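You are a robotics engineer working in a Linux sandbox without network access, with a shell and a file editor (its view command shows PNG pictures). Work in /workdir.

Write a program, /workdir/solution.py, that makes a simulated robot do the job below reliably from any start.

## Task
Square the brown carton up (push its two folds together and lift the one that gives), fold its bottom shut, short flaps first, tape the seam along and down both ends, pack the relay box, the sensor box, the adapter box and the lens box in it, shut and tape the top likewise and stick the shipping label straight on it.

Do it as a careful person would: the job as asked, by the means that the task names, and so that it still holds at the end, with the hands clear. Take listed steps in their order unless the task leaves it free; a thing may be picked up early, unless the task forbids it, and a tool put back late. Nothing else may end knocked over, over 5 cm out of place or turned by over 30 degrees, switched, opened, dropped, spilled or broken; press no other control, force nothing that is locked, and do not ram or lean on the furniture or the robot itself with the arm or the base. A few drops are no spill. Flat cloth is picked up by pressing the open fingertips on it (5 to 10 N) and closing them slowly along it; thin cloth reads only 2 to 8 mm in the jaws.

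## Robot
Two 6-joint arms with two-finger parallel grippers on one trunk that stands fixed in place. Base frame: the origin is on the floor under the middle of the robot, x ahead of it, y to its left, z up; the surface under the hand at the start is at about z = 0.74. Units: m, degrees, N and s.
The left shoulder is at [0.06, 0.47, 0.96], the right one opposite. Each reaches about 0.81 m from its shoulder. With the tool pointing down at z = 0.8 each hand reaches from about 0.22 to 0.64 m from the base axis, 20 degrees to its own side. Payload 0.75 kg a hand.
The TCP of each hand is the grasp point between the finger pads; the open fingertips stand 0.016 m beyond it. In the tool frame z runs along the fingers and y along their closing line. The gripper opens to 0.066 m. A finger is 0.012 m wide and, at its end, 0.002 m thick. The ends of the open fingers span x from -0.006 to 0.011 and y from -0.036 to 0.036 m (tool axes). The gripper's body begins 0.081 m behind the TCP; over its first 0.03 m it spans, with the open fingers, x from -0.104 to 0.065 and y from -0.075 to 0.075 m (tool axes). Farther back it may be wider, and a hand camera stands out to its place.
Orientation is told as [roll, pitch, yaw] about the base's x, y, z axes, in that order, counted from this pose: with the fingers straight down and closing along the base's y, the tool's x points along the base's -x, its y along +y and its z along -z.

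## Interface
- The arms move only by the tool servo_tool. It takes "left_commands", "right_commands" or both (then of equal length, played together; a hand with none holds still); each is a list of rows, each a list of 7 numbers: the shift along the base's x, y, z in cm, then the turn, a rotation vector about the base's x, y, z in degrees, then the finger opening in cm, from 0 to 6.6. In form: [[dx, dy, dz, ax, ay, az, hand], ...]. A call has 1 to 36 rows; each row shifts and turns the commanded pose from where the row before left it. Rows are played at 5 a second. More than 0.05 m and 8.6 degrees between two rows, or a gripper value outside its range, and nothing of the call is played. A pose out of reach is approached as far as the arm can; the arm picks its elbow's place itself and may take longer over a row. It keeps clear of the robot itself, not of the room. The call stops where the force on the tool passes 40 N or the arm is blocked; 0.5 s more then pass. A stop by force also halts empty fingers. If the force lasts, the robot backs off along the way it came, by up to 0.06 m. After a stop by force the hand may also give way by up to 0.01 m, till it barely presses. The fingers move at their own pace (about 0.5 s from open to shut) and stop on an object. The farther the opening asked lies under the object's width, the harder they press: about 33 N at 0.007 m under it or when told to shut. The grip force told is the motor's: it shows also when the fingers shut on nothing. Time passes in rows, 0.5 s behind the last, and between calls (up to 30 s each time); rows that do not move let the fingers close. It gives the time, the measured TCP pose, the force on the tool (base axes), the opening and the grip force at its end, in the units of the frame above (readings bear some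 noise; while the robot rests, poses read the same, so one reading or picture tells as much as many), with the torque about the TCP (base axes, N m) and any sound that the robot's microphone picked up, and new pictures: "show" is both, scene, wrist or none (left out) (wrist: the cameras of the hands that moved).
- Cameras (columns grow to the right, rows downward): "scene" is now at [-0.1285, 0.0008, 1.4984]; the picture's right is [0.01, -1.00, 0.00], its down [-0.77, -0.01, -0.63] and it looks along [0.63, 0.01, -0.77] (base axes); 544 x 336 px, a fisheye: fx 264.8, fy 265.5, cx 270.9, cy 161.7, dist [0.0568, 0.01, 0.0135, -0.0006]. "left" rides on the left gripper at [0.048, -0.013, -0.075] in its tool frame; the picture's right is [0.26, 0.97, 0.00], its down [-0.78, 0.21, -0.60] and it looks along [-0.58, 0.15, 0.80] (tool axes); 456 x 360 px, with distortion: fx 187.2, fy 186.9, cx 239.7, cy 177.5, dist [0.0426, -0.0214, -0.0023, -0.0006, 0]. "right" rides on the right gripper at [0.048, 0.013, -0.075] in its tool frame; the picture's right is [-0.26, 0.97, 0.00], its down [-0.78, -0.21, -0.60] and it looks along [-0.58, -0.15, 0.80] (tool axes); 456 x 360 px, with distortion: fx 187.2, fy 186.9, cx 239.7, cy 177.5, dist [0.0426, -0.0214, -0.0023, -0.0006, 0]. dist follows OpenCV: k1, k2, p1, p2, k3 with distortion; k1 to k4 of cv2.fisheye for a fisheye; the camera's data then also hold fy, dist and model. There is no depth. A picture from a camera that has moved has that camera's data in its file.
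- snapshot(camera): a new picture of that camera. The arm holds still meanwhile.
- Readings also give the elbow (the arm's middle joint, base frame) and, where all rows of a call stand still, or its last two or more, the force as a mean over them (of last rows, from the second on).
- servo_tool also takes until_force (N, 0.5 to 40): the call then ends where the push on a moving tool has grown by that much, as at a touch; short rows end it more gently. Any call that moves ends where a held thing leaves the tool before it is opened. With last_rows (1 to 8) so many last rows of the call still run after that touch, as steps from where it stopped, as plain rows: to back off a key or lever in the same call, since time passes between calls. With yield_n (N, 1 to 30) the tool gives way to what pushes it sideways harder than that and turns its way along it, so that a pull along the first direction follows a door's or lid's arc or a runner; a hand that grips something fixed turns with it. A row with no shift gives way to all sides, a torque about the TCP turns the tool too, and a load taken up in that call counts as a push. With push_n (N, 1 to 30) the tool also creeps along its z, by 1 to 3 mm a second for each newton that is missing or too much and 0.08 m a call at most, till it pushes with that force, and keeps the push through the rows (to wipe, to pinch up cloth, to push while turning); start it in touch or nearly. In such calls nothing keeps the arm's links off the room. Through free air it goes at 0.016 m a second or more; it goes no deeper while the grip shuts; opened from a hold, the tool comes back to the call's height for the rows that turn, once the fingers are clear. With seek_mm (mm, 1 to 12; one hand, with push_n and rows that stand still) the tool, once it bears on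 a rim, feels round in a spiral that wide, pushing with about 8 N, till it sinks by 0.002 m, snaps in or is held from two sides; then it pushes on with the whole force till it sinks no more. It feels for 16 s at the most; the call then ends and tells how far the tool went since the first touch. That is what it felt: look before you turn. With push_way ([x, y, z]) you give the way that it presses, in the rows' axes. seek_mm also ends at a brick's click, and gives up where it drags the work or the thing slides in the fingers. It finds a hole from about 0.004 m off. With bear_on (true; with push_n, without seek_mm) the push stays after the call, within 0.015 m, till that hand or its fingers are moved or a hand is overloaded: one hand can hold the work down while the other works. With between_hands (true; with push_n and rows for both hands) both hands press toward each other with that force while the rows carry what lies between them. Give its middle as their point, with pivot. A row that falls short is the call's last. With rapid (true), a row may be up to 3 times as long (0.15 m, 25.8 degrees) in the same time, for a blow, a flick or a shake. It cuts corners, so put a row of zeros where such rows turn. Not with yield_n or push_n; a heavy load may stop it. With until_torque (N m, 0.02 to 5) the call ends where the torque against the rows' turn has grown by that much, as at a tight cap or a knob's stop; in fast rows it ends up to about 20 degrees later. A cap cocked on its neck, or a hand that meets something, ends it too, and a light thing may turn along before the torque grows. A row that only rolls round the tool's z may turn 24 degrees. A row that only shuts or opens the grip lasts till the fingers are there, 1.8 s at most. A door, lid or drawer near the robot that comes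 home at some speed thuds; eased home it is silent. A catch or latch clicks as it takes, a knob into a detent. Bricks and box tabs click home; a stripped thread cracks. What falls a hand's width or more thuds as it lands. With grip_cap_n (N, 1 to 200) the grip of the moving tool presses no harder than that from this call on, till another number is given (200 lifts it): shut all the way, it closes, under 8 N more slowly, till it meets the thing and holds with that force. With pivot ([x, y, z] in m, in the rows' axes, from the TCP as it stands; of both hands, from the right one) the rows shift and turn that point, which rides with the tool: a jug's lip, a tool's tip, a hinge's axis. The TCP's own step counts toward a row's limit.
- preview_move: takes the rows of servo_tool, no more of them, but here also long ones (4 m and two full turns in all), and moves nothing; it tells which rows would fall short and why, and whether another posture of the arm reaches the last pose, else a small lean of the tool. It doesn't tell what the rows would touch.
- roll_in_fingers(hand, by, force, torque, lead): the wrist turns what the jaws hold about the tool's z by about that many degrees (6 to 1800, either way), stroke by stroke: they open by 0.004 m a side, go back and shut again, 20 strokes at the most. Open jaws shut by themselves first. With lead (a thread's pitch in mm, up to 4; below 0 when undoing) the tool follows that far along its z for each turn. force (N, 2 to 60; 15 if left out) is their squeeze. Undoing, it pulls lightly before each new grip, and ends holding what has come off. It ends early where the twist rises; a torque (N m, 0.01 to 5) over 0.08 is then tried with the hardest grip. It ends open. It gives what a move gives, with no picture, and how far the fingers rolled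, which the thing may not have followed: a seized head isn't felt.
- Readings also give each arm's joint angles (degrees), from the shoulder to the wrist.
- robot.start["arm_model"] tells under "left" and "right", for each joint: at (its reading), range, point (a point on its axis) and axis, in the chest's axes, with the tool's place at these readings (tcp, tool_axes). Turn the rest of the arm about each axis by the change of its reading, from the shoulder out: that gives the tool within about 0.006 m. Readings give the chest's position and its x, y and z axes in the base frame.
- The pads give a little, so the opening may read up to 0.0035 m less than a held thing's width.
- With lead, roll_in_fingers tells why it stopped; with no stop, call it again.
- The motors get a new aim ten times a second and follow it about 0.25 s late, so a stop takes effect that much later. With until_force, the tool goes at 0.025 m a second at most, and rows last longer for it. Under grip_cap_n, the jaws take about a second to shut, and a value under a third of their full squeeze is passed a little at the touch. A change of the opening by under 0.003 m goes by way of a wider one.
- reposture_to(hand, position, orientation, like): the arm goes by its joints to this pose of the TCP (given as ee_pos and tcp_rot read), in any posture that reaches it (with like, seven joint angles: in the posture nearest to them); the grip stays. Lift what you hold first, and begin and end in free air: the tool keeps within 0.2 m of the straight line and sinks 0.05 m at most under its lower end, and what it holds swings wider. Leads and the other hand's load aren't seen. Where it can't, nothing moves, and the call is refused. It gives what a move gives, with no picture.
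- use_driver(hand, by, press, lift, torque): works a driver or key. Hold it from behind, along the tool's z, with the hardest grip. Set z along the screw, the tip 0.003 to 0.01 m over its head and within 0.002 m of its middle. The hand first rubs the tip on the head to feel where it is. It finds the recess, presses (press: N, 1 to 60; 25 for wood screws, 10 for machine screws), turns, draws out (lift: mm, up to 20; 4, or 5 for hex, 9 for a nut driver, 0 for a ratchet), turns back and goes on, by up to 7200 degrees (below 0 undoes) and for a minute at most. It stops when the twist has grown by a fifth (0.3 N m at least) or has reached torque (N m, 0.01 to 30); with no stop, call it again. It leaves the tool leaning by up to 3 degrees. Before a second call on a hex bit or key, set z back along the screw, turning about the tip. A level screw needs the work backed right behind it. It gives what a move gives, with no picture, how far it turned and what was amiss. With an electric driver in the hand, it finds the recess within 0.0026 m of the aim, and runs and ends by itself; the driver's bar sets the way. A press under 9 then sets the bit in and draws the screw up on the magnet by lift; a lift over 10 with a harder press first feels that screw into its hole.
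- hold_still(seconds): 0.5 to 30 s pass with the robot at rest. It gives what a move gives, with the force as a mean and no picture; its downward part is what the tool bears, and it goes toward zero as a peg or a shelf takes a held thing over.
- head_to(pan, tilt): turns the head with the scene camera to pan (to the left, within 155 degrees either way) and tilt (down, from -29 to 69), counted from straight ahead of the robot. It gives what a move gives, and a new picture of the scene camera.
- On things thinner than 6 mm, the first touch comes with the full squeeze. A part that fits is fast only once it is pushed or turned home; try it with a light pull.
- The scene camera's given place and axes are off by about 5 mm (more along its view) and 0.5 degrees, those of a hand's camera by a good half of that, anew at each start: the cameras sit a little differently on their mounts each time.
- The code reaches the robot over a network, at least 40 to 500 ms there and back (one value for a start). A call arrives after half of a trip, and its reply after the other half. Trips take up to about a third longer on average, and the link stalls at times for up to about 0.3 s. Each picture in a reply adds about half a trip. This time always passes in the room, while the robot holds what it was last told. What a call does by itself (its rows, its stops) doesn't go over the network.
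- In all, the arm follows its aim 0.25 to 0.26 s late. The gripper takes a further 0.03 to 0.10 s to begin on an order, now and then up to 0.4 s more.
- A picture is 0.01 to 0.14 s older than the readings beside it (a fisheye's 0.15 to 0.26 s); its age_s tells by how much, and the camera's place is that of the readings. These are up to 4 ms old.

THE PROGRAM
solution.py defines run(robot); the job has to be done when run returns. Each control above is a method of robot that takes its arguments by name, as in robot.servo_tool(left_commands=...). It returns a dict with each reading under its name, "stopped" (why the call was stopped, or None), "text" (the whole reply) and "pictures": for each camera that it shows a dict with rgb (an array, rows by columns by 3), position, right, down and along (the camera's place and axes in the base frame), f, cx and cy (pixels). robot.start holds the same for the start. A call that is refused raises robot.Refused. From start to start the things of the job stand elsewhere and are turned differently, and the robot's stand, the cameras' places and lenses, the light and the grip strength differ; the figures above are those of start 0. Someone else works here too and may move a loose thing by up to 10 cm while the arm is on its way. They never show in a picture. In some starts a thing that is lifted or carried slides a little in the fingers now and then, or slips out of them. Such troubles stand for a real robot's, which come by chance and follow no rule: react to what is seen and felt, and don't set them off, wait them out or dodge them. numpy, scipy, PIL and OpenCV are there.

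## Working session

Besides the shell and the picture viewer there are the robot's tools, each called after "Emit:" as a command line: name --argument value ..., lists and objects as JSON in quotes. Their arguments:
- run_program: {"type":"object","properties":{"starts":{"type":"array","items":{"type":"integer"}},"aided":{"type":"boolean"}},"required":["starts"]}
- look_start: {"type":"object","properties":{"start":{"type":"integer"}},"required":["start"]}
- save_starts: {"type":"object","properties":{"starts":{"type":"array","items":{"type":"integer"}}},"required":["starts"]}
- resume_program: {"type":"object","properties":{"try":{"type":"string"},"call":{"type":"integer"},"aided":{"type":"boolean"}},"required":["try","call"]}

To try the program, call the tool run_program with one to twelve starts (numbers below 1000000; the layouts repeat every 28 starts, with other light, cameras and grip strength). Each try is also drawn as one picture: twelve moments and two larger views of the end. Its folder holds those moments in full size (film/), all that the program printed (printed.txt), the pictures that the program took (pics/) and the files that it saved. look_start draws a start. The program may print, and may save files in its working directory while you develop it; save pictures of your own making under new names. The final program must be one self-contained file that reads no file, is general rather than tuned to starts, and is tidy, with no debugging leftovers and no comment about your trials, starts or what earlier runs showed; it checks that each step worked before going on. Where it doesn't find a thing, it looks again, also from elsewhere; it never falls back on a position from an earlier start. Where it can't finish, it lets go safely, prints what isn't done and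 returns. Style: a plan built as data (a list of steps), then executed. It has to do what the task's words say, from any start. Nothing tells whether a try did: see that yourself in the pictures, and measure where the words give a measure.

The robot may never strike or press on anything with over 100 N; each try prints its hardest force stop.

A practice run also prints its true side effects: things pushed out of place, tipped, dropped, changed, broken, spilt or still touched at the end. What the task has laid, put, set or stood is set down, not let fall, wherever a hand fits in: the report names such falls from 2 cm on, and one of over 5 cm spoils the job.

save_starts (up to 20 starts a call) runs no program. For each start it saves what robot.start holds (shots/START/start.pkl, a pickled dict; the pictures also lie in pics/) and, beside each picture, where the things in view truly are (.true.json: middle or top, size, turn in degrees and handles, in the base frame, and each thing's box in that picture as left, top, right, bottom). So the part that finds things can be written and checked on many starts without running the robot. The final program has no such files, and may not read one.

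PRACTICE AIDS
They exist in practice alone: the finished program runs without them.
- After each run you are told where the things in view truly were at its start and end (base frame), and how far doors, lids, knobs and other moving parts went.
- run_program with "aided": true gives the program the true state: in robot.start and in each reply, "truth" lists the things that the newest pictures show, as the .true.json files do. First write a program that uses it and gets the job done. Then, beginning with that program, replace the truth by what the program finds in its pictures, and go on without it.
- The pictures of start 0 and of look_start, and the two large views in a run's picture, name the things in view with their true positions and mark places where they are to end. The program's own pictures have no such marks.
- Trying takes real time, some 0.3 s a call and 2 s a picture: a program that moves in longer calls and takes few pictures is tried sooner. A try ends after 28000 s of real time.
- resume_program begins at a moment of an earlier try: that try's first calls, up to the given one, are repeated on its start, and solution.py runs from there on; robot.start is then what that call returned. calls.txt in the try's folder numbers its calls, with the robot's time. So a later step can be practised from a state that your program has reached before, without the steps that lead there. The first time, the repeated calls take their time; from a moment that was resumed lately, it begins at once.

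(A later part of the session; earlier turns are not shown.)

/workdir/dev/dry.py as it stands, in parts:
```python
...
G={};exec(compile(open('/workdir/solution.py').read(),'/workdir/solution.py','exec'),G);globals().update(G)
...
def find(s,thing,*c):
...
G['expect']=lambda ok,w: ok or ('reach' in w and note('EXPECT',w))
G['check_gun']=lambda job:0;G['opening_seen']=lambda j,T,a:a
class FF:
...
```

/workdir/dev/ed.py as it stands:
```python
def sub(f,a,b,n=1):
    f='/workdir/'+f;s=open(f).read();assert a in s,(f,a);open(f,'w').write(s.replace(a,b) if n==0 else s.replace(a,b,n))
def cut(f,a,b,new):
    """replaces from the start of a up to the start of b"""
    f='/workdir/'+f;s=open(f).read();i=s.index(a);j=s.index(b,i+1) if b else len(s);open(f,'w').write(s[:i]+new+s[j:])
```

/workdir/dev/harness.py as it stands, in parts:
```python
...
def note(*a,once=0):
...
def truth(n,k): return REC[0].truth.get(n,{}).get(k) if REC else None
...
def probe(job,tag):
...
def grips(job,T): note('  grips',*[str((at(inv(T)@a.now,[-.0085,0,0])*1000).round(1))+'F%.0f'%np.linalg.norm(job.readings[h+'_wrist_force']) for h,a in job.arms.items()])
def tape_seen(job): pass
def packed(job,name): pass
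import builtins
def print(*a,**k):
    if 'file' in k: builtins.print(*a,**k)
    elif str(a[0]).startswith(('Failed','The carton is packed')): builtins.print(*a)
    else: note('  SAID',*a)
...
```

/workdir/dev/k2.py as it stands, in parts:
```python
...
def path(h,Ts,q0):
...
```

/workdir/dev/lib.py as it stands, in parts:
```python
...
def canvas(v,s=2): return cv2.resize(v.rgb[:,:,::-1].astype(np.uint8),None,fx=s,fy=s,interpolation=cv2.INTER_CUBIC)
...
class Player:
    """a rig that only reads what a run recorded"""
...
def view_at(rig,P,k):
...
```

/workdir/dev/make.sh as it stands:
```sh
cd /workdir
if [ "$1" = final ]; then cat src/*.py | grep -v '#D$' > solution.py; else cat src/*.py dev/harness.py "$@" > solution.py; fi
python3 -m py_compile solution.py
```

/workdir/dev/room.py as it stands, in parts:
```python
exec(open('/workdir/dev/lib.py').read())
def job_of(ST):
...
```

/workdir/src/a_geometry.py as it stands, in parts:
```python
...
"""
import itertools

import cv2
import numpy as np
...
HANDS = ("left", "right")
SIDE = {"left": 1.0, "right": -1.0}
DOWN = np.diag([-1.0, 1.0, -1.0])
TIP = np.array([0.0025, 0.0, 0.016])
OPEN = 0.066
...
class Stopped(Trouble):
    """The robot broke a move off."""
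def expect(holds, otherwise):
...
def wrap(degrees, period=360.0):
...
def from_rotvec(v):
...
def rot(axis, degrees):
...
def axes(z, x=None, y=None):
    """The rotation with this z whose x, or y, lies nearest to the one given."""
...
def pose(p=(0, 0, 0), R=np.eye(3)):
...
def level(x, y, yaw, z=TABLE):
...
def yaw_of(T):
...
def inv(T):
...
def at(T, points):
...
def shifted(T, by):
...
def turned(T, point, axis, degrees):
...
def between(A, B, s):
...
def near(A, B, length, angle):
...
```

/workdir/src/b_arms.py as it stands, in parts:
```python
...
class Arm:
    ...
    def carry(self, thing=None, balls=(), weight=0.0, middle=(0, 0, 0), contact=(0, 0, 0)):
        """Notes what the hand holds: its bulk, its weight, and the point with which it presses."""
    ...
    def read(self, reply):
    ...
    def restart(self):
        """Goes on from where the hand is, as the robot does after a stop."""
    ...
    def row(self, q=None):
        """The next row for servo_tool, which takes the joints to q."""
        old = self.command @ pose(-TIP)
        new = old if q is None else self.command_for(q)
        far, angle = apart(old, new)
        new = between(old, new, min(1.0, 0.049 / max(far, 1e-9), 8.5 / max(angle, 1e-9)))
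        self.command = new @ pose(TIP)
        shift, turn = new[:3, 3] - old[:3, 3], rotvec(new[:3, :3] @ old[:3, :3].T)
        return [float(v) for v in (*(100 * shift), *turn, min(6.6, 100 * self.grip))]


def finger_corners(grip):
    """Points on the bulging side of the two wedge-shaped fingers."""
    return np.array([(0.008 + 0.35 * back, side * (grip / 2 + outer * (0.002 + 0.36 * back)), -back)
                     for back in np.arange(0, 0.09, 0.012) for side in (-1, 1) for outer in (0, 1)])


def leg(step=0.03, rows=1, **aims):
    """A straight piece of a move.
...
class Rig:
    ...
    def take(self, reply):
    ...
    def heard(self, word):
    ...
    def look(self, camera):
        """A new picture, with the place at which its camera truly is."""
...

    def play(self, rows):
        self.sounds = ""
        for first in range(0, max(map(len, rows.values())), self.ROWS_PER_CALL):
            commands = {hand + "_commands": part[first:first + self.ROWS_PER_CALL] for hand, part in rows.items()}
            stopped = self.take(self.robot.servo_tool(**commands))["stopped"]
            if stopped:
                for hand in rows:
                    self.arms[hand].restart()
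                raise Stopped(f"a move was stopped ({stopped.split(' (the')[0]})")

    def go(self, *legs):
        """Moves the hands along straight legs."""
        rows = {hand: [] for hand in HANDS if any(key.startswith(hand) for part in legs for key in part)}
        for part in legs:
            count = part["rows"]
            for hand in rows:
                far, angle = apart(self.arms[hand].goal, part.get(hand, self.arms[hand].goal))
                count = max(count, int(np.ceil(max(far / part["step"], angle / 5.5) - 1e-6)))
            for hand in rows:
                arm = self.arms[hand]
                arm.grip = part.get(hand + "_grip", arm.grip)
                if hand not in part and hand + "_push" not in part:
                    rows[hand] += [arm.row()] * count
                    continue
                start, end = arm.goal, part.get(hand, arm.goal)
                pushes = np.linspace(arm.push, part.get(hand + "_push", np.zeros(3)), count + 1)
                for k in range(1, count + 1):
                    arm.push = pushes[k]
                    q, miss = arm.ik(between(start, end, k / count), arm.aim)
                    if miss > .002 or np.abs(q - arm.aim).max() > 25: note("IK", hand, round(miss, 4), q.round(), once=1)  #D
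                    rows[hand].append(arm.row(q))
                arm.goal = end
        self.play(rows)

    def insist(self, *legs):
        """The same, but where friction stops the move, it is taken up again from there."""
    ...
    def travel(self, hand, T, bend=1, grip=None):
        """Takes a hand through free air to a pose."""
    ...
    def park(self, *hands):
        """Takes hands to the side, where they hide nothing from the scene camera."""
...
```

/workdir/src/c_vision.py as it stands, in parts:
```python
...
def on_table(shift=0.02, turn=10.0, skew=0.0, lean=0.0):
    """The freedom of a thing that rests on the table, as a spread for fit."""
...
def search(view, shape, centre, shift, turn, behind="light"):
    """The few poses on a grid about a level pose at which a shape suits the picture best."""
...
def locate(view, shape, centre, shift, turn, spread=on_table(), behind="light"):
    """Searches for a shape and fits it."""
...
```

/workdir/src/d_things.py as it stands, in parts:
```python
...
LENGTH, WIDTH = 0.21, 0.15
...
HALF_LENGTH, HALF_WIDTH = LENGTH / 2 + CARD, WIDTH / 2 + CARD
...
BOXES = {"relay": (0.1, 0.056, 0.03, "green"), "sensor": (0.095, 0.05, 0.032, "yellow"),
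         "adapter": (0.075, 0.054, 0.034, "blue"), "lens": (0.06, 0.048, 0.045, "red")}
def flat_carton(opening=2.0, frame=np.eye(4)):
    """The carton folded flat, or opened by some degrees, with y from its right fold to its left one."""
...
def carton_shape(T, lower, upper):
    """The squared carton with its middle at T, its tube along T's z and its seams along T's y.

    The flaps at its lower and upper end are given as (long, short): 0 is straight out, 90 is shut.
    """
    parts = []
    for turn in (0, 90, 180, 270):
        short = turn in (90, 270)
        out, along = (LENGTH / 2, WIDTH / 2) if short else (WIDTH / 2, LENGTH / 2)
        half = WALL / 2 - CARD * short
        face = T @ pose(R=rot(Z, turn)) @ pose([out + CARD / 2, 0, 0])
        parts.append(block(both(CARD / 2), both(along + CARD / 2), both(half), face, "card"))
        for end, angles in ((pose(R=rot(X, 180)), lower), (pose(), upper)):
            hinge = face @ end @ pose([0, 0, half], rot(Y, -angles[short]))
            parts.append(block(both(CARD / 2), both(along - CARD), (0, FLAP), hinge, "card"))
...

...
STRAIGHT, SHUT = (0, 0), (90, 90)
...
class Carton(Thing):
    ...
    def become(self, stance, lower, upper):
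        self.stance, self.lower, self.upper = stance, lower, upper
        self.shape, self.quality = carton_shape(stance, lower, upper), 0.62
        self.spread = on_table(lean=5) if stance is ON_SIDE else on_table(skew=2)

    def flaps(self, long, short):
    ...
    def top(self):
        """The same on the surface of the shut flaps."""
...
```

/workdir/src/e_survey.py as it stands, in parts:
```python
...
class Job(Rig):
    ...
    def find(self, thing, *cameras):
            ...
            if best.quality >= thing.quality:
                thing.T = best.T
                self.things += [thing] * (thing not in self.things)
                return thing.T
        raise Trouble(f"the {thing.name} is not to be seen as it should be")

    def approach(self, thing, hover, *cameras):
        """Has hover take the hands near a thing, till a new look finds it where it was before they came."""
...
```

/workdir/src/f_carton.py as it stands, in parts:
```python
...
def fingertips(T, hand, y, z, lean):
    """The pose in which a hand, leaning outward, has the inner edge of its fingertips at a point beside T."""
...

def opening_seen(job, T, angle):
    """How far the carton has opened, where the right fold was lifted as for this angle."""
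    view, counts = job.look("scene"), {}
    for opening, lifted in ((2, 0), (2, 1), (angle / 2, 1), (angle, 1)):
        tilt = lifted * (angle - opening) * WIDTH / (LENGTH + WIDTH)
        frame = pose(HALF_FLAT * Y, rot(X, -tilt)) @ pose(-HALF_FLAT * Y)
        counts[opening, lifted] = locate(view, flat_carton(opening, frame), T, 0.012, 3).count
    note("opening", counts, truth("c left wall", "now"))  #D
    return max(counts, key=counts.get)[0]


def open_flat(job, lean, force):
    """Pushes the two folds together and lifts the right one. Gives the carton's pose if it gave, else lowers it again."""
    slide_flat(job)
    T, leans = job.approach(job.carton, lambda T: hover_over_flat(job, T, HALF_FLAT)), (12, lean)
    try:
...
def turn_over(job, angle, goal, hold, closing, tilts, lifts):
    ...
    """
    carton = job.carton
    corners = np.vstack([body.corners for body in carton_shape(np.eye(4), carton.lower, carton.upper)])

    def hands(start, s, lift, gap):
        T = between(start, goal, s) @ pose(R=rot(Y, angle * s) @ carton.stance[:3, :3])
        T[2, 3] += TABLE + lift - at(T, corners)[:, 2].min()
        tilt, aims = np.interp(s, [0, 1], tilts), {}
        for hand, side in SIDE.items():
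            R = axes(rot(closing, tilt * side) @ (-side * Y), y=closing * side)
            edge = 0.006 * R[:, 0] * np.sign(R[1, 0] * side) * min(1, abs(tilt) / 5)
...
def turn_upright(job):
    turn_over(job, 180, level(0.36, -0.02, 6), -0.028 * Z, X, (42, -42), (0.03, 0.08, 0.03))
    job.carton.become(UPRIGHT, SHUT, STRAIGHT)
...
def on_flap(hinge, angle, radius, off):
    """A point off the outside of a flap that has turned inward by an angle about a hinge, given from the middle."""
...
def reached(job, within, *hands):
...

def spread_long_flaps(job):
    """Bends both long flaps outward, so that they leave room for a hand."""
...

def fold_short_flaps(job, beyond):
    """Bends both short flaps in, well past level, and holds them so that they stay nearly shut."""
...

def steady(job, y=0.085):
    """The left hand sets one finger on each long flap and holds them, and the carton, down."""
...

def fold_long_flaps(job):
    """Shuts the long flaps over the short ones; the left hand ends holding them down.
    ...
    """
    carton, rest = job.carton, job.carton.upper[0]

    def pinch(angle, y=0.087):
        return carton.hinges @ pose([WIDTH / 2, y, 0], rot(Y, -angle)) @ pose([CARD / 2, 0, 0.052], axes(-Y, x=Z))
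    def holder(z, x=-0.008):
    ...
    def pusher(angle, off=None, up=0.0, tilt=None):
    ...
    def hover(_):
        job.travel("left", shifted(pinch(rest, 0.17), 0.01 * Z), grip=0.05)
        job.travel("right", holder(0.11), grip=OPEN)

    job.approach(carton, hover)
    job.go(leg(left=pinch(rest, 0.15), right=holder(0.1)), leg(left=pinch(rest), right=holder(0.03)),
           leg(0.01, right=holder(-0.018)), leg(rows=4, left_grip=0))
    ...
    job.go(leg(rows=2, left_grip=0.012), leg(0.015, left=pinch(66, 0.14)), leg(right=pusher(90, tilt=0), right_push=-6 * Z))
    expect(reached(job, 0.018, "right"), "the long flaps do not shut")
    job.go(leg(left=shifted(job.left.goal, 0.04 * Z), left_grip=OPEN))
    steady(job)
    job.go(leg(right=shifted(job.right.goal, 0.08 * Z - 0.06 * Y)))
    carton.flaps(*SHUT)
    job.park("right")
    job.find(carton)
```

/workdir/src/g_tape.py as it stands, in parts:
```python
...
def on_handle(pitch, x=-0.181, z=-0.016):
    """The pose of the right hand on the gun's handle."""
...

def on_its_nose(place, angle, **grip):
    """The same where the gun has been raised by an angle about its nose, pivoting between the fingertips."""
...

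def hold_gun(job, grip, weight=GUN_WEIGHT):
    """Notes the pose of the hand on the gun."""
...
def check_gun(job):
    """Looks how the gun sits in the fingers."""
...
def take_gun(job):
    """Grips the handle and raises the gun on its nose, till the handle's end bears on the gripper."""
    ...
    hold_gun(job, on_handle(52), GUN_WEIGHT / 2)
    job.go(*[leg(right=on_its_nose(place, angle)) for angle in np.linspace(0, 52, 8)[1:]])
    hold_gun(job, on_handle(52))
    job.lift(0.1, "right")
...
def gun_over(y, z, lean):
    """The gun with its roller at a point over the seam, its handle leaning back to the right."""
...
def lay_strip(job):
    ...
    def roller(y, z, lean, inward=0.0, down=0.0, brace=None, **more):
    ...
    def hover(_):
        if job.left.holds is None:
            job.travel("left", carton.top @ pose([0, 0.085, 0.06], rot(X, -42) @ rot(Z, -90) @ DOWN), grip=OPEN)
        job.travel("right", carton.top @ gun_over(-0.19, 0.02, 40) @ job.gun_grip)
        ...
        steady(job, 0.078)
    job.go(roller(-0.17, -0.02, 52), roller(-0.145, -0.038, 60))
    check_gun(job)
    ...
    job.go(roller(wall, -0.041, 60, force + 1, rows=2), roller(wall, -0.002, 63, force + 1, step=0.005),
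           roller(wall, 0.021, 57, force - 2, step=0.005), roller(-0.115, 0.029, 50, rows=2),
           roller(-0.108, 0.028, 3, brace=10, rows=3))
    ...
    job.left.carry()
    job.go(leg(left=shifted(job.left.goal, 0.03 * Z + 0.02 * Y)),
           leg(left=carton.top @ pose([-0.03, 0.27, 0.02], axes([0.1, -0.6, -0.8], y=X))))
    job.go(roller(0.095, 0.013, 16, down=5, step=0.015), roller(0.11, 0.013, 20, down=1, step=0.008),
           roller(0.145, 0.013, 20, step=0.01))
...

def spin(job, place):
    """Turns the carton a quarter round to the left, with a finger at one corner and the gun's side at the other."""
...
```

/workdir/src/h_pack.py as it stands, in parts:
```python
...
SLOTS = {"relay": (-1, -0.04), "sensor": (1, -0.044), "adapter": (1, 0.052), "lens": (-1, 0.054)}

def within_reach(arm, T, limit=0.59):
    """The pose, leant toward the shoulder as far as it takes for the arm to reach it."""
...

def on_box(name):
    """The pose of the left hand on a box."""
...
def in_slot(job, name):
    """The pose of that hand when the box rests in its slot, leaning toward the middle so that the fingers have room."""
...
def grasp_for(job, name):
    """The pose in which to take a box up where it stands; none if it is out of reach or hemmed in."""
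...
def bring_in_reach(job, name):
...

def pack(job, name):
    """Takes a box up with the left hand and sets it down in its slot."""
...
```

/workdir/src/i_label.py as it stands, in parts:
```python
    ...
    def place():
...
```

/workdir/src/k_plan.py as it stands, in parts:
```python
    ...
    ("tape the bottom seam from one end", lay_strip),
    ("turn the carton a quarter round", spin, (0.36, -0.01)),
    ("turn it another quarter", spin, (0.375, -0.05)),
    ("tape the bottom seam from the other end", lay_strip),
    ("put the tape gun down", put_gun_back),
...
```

```bash
cd /workdir && cat > /tmp/p.py <<'E'
import sys;sys.path.insert(0,'/workdir/dev')
from ed import *
sub('src/a_geometry.py','import itertools\n','import itertools\nimport re\n')
sub('src/b_arms.py','''        return [float(v) for v in (*(100 * shift), *turn, min(6.6, 100 * self.grip))]
''','''        return [float(v) for v in (*(100 * shift), *turn, min(6.6, 100 * self.grip))]

    def take_back(self, rows):
        """Goes on from where the hand is, after these rows were left out."""
        T = self.command @ pose(-TIP)
        for row in reversed(rows):
            T = pose(T[:3, 3] - np.array(row[:3]) / 100, from_rotvec(row[3:6]).T @ T[:3, :3])
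        self.restart()
        self.command = T @ pose(TIP)
''')
cut('src/b_arms.py','    def play(self, rows):','    def go(self, *legs):','''    def play(self, rows):
        """Has the robot play rows. A row that falls short ends its call; if only by a little, the rest follows."""
        self.sounds, shortfalls = "", 0
        while any(rows.values()):
            commands = {hand + "_commands": part[:self.ROWS_PER_CALL] for hand, part in rows.items()}
            reply = self.take(self.robot.servo_tool(**commands))
            if reply["stopped"]:
                for hand in rows:
                    self.arms[hand].restart()
                raise Stopped(f"a move was stopped ({reply['stopped'].split(' (the')[0]})")
            short = re.search(r"out of reach.*\\(row (\\d+):.*short by ([\\d.]+) m and ([\\d.]+) degrees", reply["text"])
            rows = {hand: part[int(short[1]) if short else self.ROWS_PER_CALL:] for hand, part in rows.items()}
            shortfalls += bool(short)
            if short and (float(short[2]) > 0.009 or float(short[3]) > 5 or shortfalls > 5):
                for hand, part in rows.items():
                    self.arms[hand].take_back(part)
                raise Stopped("a hand could not follow its way")

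''')
# things: flaps given for each of the four walls
sub('src/d_things.py','''    The flaps at its lower and upper end are given as (long, short): 0 is straight out, 90 is shut.
''','''    The flaps at its lower and upper end are given as (long, short): 0 is straight out, 90 is shut.
''')
# flaps
cut('src/f_carton.py','def spread_long_flaps(job):','def fold_short_flaps','''def spread_long_flaps(job, start=0):
    """Bends both long flaps outward, from this angle at the most, so that they leave room for a hand."""
    def hands(angle, off, up=0.0):
        return {hand: job.carton.hinges @ pose(on_flap(-side * WIDTH / 2 * X, angle, 0.052, off) + [0, side * start / 1500, up],
                                               axes([0, -0.55 * side, -0.83], x=-side * Y))
                for hand, side in SIDE.items()}

    def hover(_):
        for hand in HANDS:
            job.travel(hand, hands(start, -0.022, 0.09)[hand], grip=0)

    job.approach(job.carton, hover)
    job.go(leg(**hands(start, -0.022)), leg(0.008, **hands(start, -0.0055)),
           *[leg(**hands(angle, -0.0055)) for angle in np.arange(start - 9.4, -76, -9.4)])
    expect(reached(job, 0.025, *HANDS), "the long flaps do not bend outward")
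    job.go(leg(**hands(-50, -0.0055)), leg(**hands(-25, -0.015)), leg(**hands(-20, -0.03)), leg(**hands(-20, -0.03, 0.08)))
    job.carton.flaps(-30, job.carton.upper[1])
    job.park(*HANDS)
    job.find(job.carton)


''')
cut('src/f_carton.py','def steady(job, y=0.085):','def fold_long_flaps','''def over_seam(carton, y, up):
    """The pose in which the left hand has one finger over each long flap."""
    turn = min(0, 8 - wrap(yaw_of(carton.T), 180))
    return carton.top @ pose([0, y, up], rot(Z, turn) @ rot(X, -42) @ rot(Z, -90) @ DOWN)


def steady(job, y):
    """The left hand holds the long flaps, and the carton, down."""
    carton = job.carton
    job.go(leg(left=over_seam(carton, y, 0.05), left_grip=OPEN), leg(left=over_seam(carton, y, 0.01)),
           leg(rows=3, left=over_seam(carton, y, 0.004), left_push=-8 * Z))
    job.left.carry(carton)


''')
cut('src/f_carton.py','    carton, rest = job.carton, job.carton.upper[0]','    def pinch(angle','''    carton = job.carton
    if job.left.holds is carton:
        job.find(carton)
        return
    if carton.upper[0] > 0:
        spread_long_flaps(job, 47)
    rest = carton.upper[0]

''')
sub('src/f_carton.py','''        job.travel("right", holder(0.11), grip=OPEN)
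''','''        job.travel("right", within_reach(job.right, holder(0.11)), grip=OPEN)
''')
cut('src/f_carton.py','    job.go(leg(left=pinch(rest, 0.15), right=holder(0.1))','    expect(reached(job, 0.018, "right")','''    job.go(leg(left=pinch(rest, 0.15), right=holder(0.085)), leg(left=pinch(rest), right=holder(0.03)),
           leg(0.01, right=holder(-0.018)), leg(rows=4, left_grip=0))
    expect(0.001 < job.left.gap < 0.008, "the far flap is not between the fingers")
    carton.flaps(25, carton.upper[1])
    job.insist(*[leg(rows=2 if a == rest else 1, left=pinch(a), left_push=-4 * Z) for a in np.linspace(rest, 54, 11)])
    job.insist(leg(0.01, right=holder(0, -0.01)), leg(0.02, right=holder(0.05, -0.018)),
               leg(right=within_reach(job.right, holder(0.095, -0.022)), right_grip=0.06))
    job.go(leg(right=pusher(rest, 0.02, 0.05), left=pinch(66), left_push=-4 * Z), leg(right=pusher(rest, 0.02)))
    job.insist(leg(0.01, right=pusher(rest)), *[leg(right=pusher(angle)) for angle in np.linspace(rest, 90, 12)[1:]])
    job.go(leg(rows=2, left_grip=0.012, left_push=0 * Z), leg(0.015, left=pinch(66, 0.14)),
           leg(right=pusher(90, tilt=0), right_push=-6 * Z))
''')
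sub('src/f_carton.py','''    steady(job)
    job.go(leg(right=shifted(job.right.goal, 0.08 * Z - 0.06 * Y)))
    carton.flaps(*SHUT)
''','''    steady(job, 0.085)
    carton.flaps(*SHUT)
    job.go(leg(right=shifted(job.right.goal, 0.08 * Z - 0.06 * Y)))
''')
sub('src/f_carton.py','level(0.36, -0.02, 6), -0.028','level(0.355, -0.02, 14), -0.028')
# within_reach moves to the arms
s=open('/workdir/src/h_pack.py').read();i=s.index('def within_reach');j=s.index('def on_box');w=s[i:j];open('/workdir/src/h_pack.py','w').write(s[:i]+s[j:])
sub('src/b_arms.py','def finger_corners',w+'def finger_corners')
# gun
cut('src/g_tape.py','def on_its_nose','def hold_gun','''def on_its_nose(place, angle, pitch=None, **grip):
    """The same where the gun has been raised by an angle about its nose, pivoting between the fingertips."""
    raised = turned(place, at(place, [0.012, 0, -0.029]), place[:3, 1], angle)
    return raised @ on_handle(5 + angle if pitch is None else pitch, **grip)


''')
sub('src/g_tape.py','''    job.go(*[leg(right=on_its_nose(place, angle)) for angle in np.linspace(0, 52, 8)[1:]])
''','''    job.insist(*[leg(right=on_its_nose(place, 33 * s, 5 + 49 * s)) for s in np.linspace(0, 1, 8)[1:]])
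''')
sub('src/g_tape.py','''            job.travel("left", carton.top @ pose([0, 0.085, 0.06], rot(X, -42) @ rot(Z, -90) @ DOWN), grip=OPEN)''','''            job.travel("left", over_seam(carton, 0.078, 0.06), grip=OPEN)''')
cut('src/g_tape.py','    job.go(roller(-0.17, -0.02, 52)','           roller(wall, 0.021, 57','''    job.go(roller(-0.17, -0.02, 52), roller(-0.145, -0.036, 60))
    check_gun(job)
    job.go(roller(-0.135, -0.038, 60, brace=14), roller(wall, -0.038, 60, step=0.007))
    probe(job, "wall")  #D
    stuck = job.heard("rip")
    for z, force in ((-0.038, 7), (-0.038, 9), (-0.034, 10), (-0.029, 11), (-0.024, 12)):
        job.go(roller(wall, z, 60, force, brace=14, rows=3))
        probe(job, "press")  #D
        stuck = stuck or job.heard("rip")
        if stuck:
            break
    expect(stuck, "the tape does not take on the carton's end")
    job.go(roller(wall, z, 60, force + 1, rows=2), roller(wall, -0.002, 63, force + 1, step=0.005),
''')
sub('src/g_tape.py','''    job.go(leg(left=shifted(job.left.goal, 0.03 * Z + 0.02 * Y)),
           leg(left=carton.top @ pose([-0.03, 0.27, 0.02], axes([0.1, -0.6, -0.8], y=X))))
''','''    job.go(leg(left=shifted(job.left.goal, 0.03 * Z + 0.02 * Y)))
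    job.travel("left", pose([0.29, 0.26, carton.top[2, 3] + 0.05], axes([0.1, -0.55, -0.83], y=X)))
''')
cut('src/g_tape.py','def spin(job, place):',None,'''def spin(job, quarter, place):
    """Turns the carton a quarter round to the left, with a finger at one corner and the gun's side at the other.

    The first quarter takes the seam from across the robot to along it, the second one takes it on to across.
    """
    carton = job.carton
    half = (HALF_WIDTH, HALF_LENGTH) if quarter == 1 else (HALF_LENGTH, HALF_WIDTH)
    goal = level(*place, carton.top[2, 3])
    take_gun(job)

    def start():
        yaw = wrap(yaw_of(carton.T) - 90 * (quarter - 1) - 60, 180) + 60
        return level(*carton.T[:2, 3], yaw, carton.top[2, 3])

    def hands(share, gap, z=-0.03):
        T = between(start(), goal, share)
        s = np.clip((yaw_of(T) - 12) / 90, 0, 1)
        finger = rot(X, 25 * s - 35) @ rot(Y, 8 + 17 * s) @ axes(-Z, x=X)
        gun = rot(Z, -52 - 26 * s) @ gun_over(0, 0, 10)[:3, :3]
        return {"left": T @ pose([half[0] + gap, half[1] - 0.028, z], finger) @ pose([0.0085, 0, 0]),
                "right": T @ pose([-half[0] - 0.012 - gap, 0.028 - half[1], z], gun) @ pose([0, 0, 0.029]) @ job.gun_grip}

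    carton.turn = 90
    if not job.fresh(carton):
        job.find(carton)
    job.travel("left", hands(0, 0.02, 0.05)["left"], grip=0)
    job.travel("right", hands(0, 0.02, 0.05)["right"])
    check_gun(job)
    steps = int(max(20, yaw_of(goal) - yaw_of(start())) / 5)
    job.go(leg(**hands(0, 0.02)), leg(0.008, **hands(0, 0.003)))
    carton.seen = False
    job.insist(*[leg(**hands(share, 0)) for share in np.linspace(0, 1, steps + 1)[1:]])
    job.go(leg(0.01, **hands(1, 0.02)), leg(**hands(1, 0.02, 0.05)))
    carton.T = level(*place[:2], place[2] - 6 - 90 * (quarter - 1))
    job.travel("left", pose([0.36, 0.17, carton.top[2, 3] + 0.08], rot(X, -30) @ rot(Z, -90) @ DOWN))
    job.find(carton)
    expect(yaw_of(start()) > yaw_of(goal) - 20, "the carton did not turn")
''')
sub('src/g_tape.py','''    carton.turn = 90
    if not job.fresh(carton):
        job.find(carton)
''','''    job.find(carton)
''')
sub('src/g_tape.py','''    carton.seen = False
''','')
sub('src/d_things.py','''        self.shape, self.quality = carton_shape(stance, lower, upper), 0.62
''','''        self.shape, self.quality = carton_shape(stance, lower, upper), 0.62
        self.turn = 90 if upper == SHUT else 45
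''')
sub('src/e_survey.py','''                thing.T = best.T
''','''                thing.T = best.T
                if thing is self.carton and abs(wrap(yaw_of(best.T) - 50)) > 90 and thing.upper == SHUT:
                    thing.T = best.T @ pose(R=rot(Z, 180))
''')
sub('src/k_plan.py','''    ("turn the carton a quarter round", spin, (0.36, -0.01)),
    ("turn it another quarter", spin, (0.375, -0.05)),
    ("tape the bottom''','''    ("turn the carton a quarter round", spin, 1, (0.36, -0.01, 102)),
    ("turn it another quarter", spin, 2, (0.375, -0.05, 108)),
    ("tape the bottom''')
sub('src/k_plan.py','''    ("turn the carton a quarter round", spin, (0.36, -0.01)),
    ("turn it another quarter", spin, (0.375, -0.05)),
    ("tape the top''','''    ("turn the carton a quarter round", spin, 1, (0.36, -0.01, 104)),
    ("turn it another quarter", spin, 2, (0.375, -0.05, 115)),
    ("tape the top''')
# packing in two parts
cut('src/h_pack.py','def pack(job, name):',None,'''def has_box(job, name):
    return job.left.holds is job.boxes[name] and abs(job.left.gap - BOXES[name][1]) < 0.006


def take_box(job, name):
    arm, box, (length, width, _, _) = job.left, job.boxes[name], BOXES[name]

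    def hover(_):
        if grasp_for(job, name) is None:
            bring_in_reach(job, name)
        job.travel("left", within_reach(arm, shifted(grasp_for(job, name), 0.09 * Z)), grip=OPEN)

    arm.carry()
    bring_in_reach(job, name)
    job.approach(box, hover, "scene", "left")
    T = grasp_for(job, name)
    expect(T is not None and near(arm.goal, T, 0.15, 60), f"the {name} box is out of reach")
    job.go(leg(left=within_reach(arm, shifted(T, 0.045 * Z), 0.603)), leg(0.015, left=T),
           leg(rows=4, left_grip=width - 0.012))
    expect(abs(arm.gap - width) < 0.006, f"the {name} box was missed")
    arm.carry(box, [[x * length / 4, 0, 0, width / 2 + 0.005] for x in (-1, 1)])
    job.spots.append(box.T[:3, 3])
    job.go(leg(left=within_reach(arm, shifted(T, 0.05 * Z), 0.603)), leg(left=within_reach(arm, shifted(T, 0.2 * Z))))
    expect(has_box(job, name), f"the {name} box has slipped out")


def pack(job, name):
    """Takes a box up with the left hand and sets it down in its slot."""
    arm = job.left

    def above(up, inward, limit=0.6):
        return within_reach(arm, shifted(in_slot(job, name), up * Z - SLOTS[name][0] * inward * job.carton.T[:3, 0]), limit)

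    if not has_box(job, name):
        take_box(job, name)
    job.find(job.carton)
    job.approach(job.carton, lambda _: job.travel("left", above(0.2, 0.012, 0.59)))
    in_hand(job, name)  #D
    expect(has_box(job, name), f"the {name} box has slipped out")
    job.go(leg(left=above(0.1, 0.008)), leg(left=above(0.035, 0.002, 1)), leg(0.008, left=above(0.001, 0, 1)))
    expect(reached(job, 0.012, "left"), f"the {name} box does not go down in its slot")
    job.go(leg(rows=3, left_grip=BOXES[name][1] + 0.006), leg(0.015, left=above(0.035, 0.002, 1)),
           leg(left=above(0.1, 0.008)), leg(left=above(0.2, 0.012, 0.59)))
    arm.carry()
    job.things.remove(job.boxes[name])
    packed(job, name)  #D
''')
sub('dev/harness.py','def tape_seen(job): pass\ndef packed(job,name): pass','''def tape_seen(job): pass
def in_hand(job,name):
    job.look('left');t=REC[0].truth.get(name+' box')
    if t: note('  in hand',(at(inv(job.left.now),t['centre'])*1000).round(),'gap%.1f'%(job.left.gap*1000))
def packed(job,name):
    job.look('left');note('  packed',*[(n[0],(at(inv(job.carton.T),t['centre'])*1000).round().tolist(),round(wrap(t['yaw']-yaw_of(job.carton.T),90))) for n,t in REC[0].truth.items() if n.endswith('box') and n[:-4]==name])''')
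sub('dev/dry.py',"G['check_gun']=lambda job:0;","G['check_gun']=lambda job:0;G['in_hand']=G['packed']=lambda *a:0;G['has_box']=lambda j,n:j.left.holds is j.boxes[n];")
E
python3 /tmp/p.py && sh dev/make.sh && time python3 dev/dry.py 22 | grep -v "^#[0-9]* ==" 
```

```text
The carton is packed, taped and labelled./workdir/solution.py:355: UserWarning: Gimbal lock detected. Setting third angle to zero since it is not possible to uniquely determine all angles.
  reply = self.take(self.robot.servo_tool(**commands))

real	0m6.523s
user	0m6.029s
sys	0m0.500s
```

```bash
cd /workdir && grep -h "opening" runs/04[245]*/log.txt | head -40
```

```text
#61 opening {(2, 0): 98, (2, 1): 77, (11.0, 1): 125, (22, 1): 86} 12.1
#70 opening {(2, 0): 98, (2, 1): 73, (11.0, 1): 120, (22, 1): 105} 14.9
#84 opening {(2, 0): 74, (2, 1): 63, (11.0, 1): 77, (22, 1): 128} 21.3
#62 opening {(2, 0): 156, (2, 1): 100, (11.0, 1): 87, (22, 1): 96} 2.0
#76 opening {(2, 0): 156, (2, 1): 100, (11.0, 1): 104, (22, 1): 88} 2.0
#90 opening {(2, 0): 155, (2, 1): 148, (11.0, 1): 113, (22, 1): 105} 2.0
#104 opening {(2, 0): 159, (2, 1): 110, (11.0, 1): 106, (22, 1): 98} 2.0
#118 opening {(2, 0): 159, (2, 1): 99, (11.0, 1): 88, (22, 1): 94} 2.0
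#132 opening {(2, 0): 155, (2, 1): 140, (11.0, 1): 113, (22, 1): 107} 2.0
#55 opening {(2, 0): 67, (2, 1): 66, (11.0, 1): 78, (22, 1): 113} 20.3
#55 opening {(2, 0): 70, (2, 1): 58, (11.0, 1): 71, (22, 1): 118} 21.3
#56 opening {(2, 0): 67, (2, 1): 59, (11.0, 1): 92, (22, 1): 75} 15.0
#65 opening {(2, 0): 77, (2, 1): 60, (11.0, 1): 62, (22, 1): 99} 22.3
#55 opening {(2, 0): 56, (2, 1): 104, (11.0, 1): 77, (22, 1): 104} 21.6
#64 opening {(2, 0): 58, (2, 1): 93, (11.0, 1): 78, (22, 1): 99} 21.5
#55 opening {(2, 0): 78, (2, 1): 63, (11.0, 1): 82, (22, 1): 133} 21.4
#55 opening {(2, 0): 67, (2, 1): 62, (11.0, 1): 64, (22, 1): 111} 20.9
#65 opening {(2, 0): 62, (2, 1): 56, (11.0, 1): 67, (22, 1): 103} 22.3
#61 opening {(2, 0): 58, (2, 1): 51, (11.0, 1): 64, (22, 1): 97} 21.1
#55 opening {(2, 0): 72, (2, 1): 54, (11.0, 1): 58, (22, 1): 87} 21.2
```

```bash
cd /workdir && cat > dev/t_open.py <<'E'
exec(open('/workdir/dev/lib.py').read())
import re
for d in sorted(glob.glob('/workdir/runs/04[245]_*')):
    L=open(d+'/log.txt').read().split('\n');P=None
    for i,l in enumerate(L):
        if ' opening ' in l:
            k=int(l.split()[0][1:]);pl=[x for x in L[:i] if 'see carton' in x][-1];k0=int(pl.split()[0][1:]);m=re.search(r'\((\S+) (\S+) \S+ y(\S+)\)',pl)
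            if P is None: P=Player(os.path.basename(d)+'/../'+os.path.basename(d)) if 0 else Player(os.path.basename(d));rig=Rig(P)
            v0=view_at(rig,P,k0);T=Fit([v0],flat_carton(),level(float(m[1])/1e3,float(m[2])/1e3,float(m[3])),on_table(),6).T
            v=view_at(rig,P,k);c={}
            for opening,lifted in((2,0),(2,1),(11,1),(22,1)):
                tilt=lifted*(22-opening)*WIDTH/(LENGTH+WIDTH);frame=pose(HALF_FLAT*Y,rot(X,-tilt))@pose(-HALF_FLAT*Y)
                f=Fit([v],flat_carton(opening,frame),T,[.0006,.003,0,0,0,.15,0,0],3);c[opening,lifted]=f.count
            print(os.path.basename(d),k,c,l.split()[-1])
E
python3 dev/t_open.py
```

```text
044_start0 61 {(2, 0): 32, (2, 1): 77, (11, 1): 124, (22, 1): 84} 12.1
044_start0 70 {(2, 0): 34, (2, 1): 69, (11, 1): 115, (22, 1): 95} 14.9
044_start0 84 {(2, 0): 64, (2, 1): 61, (11, 1): 80, (22, 1): 129} 21.3
044_start1 62 {(2, 0): 72, (2, 1): 21, (11, 1): 32, (22, 1): 35} 2.0
044_start1 76 {(2, 0): 91, (2, 1): 28, (11, 1): 32, (22, 1): 37} 2.0
044_start1 90 {(2, 0): 146, (2, 1): 46, (11, 1): 51, (22, 1): 67} 2.0
044_start1 104 {(2, 0): 85, (2, 1): 19, (11, 1): 33, (22, 1): 20} 2.0
044_start1 118 {(2, 0): 71, (2, 1): 1, (11, 1): 6, (22, 1): 14} 2.0
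044_start1 132 {(2, 0): 137, (2, 1): 43, (11, 1): 51, (22, 1): 48} 2.0
044_start22 55 {(2, 0): 62, (2, 1): 60, (11, 1): 73, (22, 1): 111} 20.3
044_start4 55 {(2, 0): 70, (2, 1): 52, (11, 1): 70, (22, 1): 119} 21.3
044_start9 56 {(2, 0): 43, (2, 1): 61, (11, 1): 88, (22, 1): 76} 15.0
044_start9 65 {(2, 0): 69, (2, 1): 56, (11, 1): 60, (22, 1): 99} 22.3
045_start1 55 {(2, 0): 53, (2, 1): 102, (11, 1): 79, (22, 1): 106} 21.6
045_start1 64 {(2, 0): 52, (2, 1): 96, (11, 1): 73, (22, 1): 93} 21.5
045_start13 55 {(2, 0): 80, (2, 1): 57, (11, 1): 81, (22, 1): 129} 21.4
045_start22 55 {(2, 0): 64, (2, 1): 54, (11, 1): 65, (22, 1): 99} 20.9
045_start4 65 {(2, 0): 53, (2, 1): 58, (11, 1): 64, (22, 1): 102} 22.3
045_start6 61 {(2, 0): 59, (2, 1): 50, (11, 1): 62, (22, 1): 95} 21.1
045_start9 55 {(2, 0): 55, (2, 1): 54, (11, 1): 61, (22, 1): 88} 21.2
```

```bash
cd /workdir && cat > /tmp/t.py <<'E'
exec(open('/workdir/dev/lib.py').read())
P=Player('045_start1');rig=Rig(P);v=view_at(rig,P,55)
T=Fit([view_at(rig,P,52)],flat_carton(),level(.385,-.06,0),on_table(),10).T if 0 else None
cv2.imwrite('/workdir/view/a.png',canvas(v,3)[300:900,400:1300])
E
python3 /tmp/t.py; sed -n '/== square/,/opening/p' runs/045_start1/log.txt | cut -c1-140
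```

```text
#44 == square the carton up t=81 16:24:51
#47   see carton (420.9 -62.0 740.0 y2.6) q0.89 n138  bb:0 bt:0 bw:178 ft:0 lb:0 lt:0 lw:2 rb:-0 rt:-0
#49   see carton (391.1 -42.6 740.0 y-10.7) q0.95 n138  bb:0 bt:0 bw:178 fb:0 lb:0 lt:0 lw:2 rb:0 rt:-0
#52   see carton (390.8 -42.6 740.0 y-11.0) q0.92 n168  bb:0 bt:0 bw:178 lb:0 lt:0 lw:2 rb:0 rt:-0
#53   grips [  2.1 177.2   3.6]F20 [   1.1 -175.     8.4]F19
#54   grips [  1.6 175.    3.5]F17 [   0.7 -167.3   59. ]F18
#55 opening {(2, 0): 56, (2, 1): 104, (11.0, 1): 77, (22, 1): 104} 21.6
```

View /workdir/view/a.png

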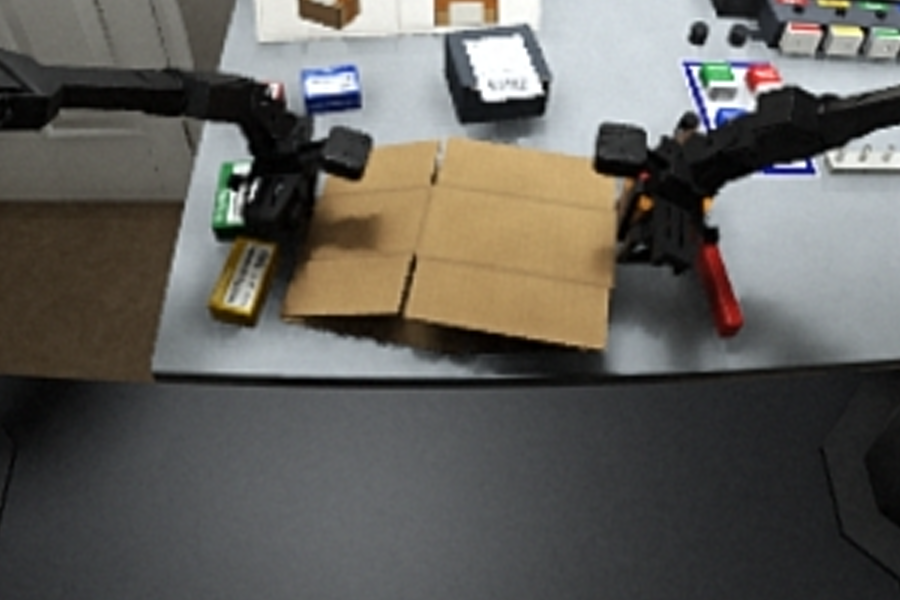

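```bash
cd /workdir && cat > /tmp/p.py <<'E'
import sys;sys.path.insert(0,'/workdir/dev')
from ed import *
cut('src/f_carton.py','def opening_seen','def open_flat','''def opening_seen(job, T, angle):
    """How far the carton has opened, where the right fold was lifted as for this angle.

    A carton that was only tipped up shows all its outline, while an opened one has a part of it in the shade.
    """
    view, scores = job.look("scene"), []
    for opening, lifted, weight in ((2, 0, 1), (2, 1, 0.75), (angle / 2, 1, 1), (angle, 1, 1)):
        tilt = lifted * (angle - opening) * WIDTH / (LENGTH + WIDTH)
        frame = pose(HALF_FLAT * Y, rot(X, -tilt)) @ pose(-HALF_FLAT * Y)
        scores.append((weight * locate(view, flat_carton(opening, frame), T, 0.012, 3).count, opening))
    note("opening", scores, truth("c left wall", "now"))  #D
    return max(scores)[1]


''')
E
python3 /tmp/p.py; sh dev/make.sh; for s in 0 1 2 3 4 5 6 7 8 9 10 11 13 14 15 16; do echo "-- $s $(python3 dev/dry.py $s 1 2>&1 | grep -E 'IK|EXPECT|TROUBLE|Error|Failed|route.* -0\.0[1-9]' | cut -c1-110| head -5)"; done
```

```text
-- 0 
-- 1 
-- 2 
-- 3 
-- 4 
-- 5 
-- 6 
-- 7 
-- 8 
-- 9 
-- 10 
-- 11 
-- 13 
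-- 14 
-- 15 
-- 16 
```

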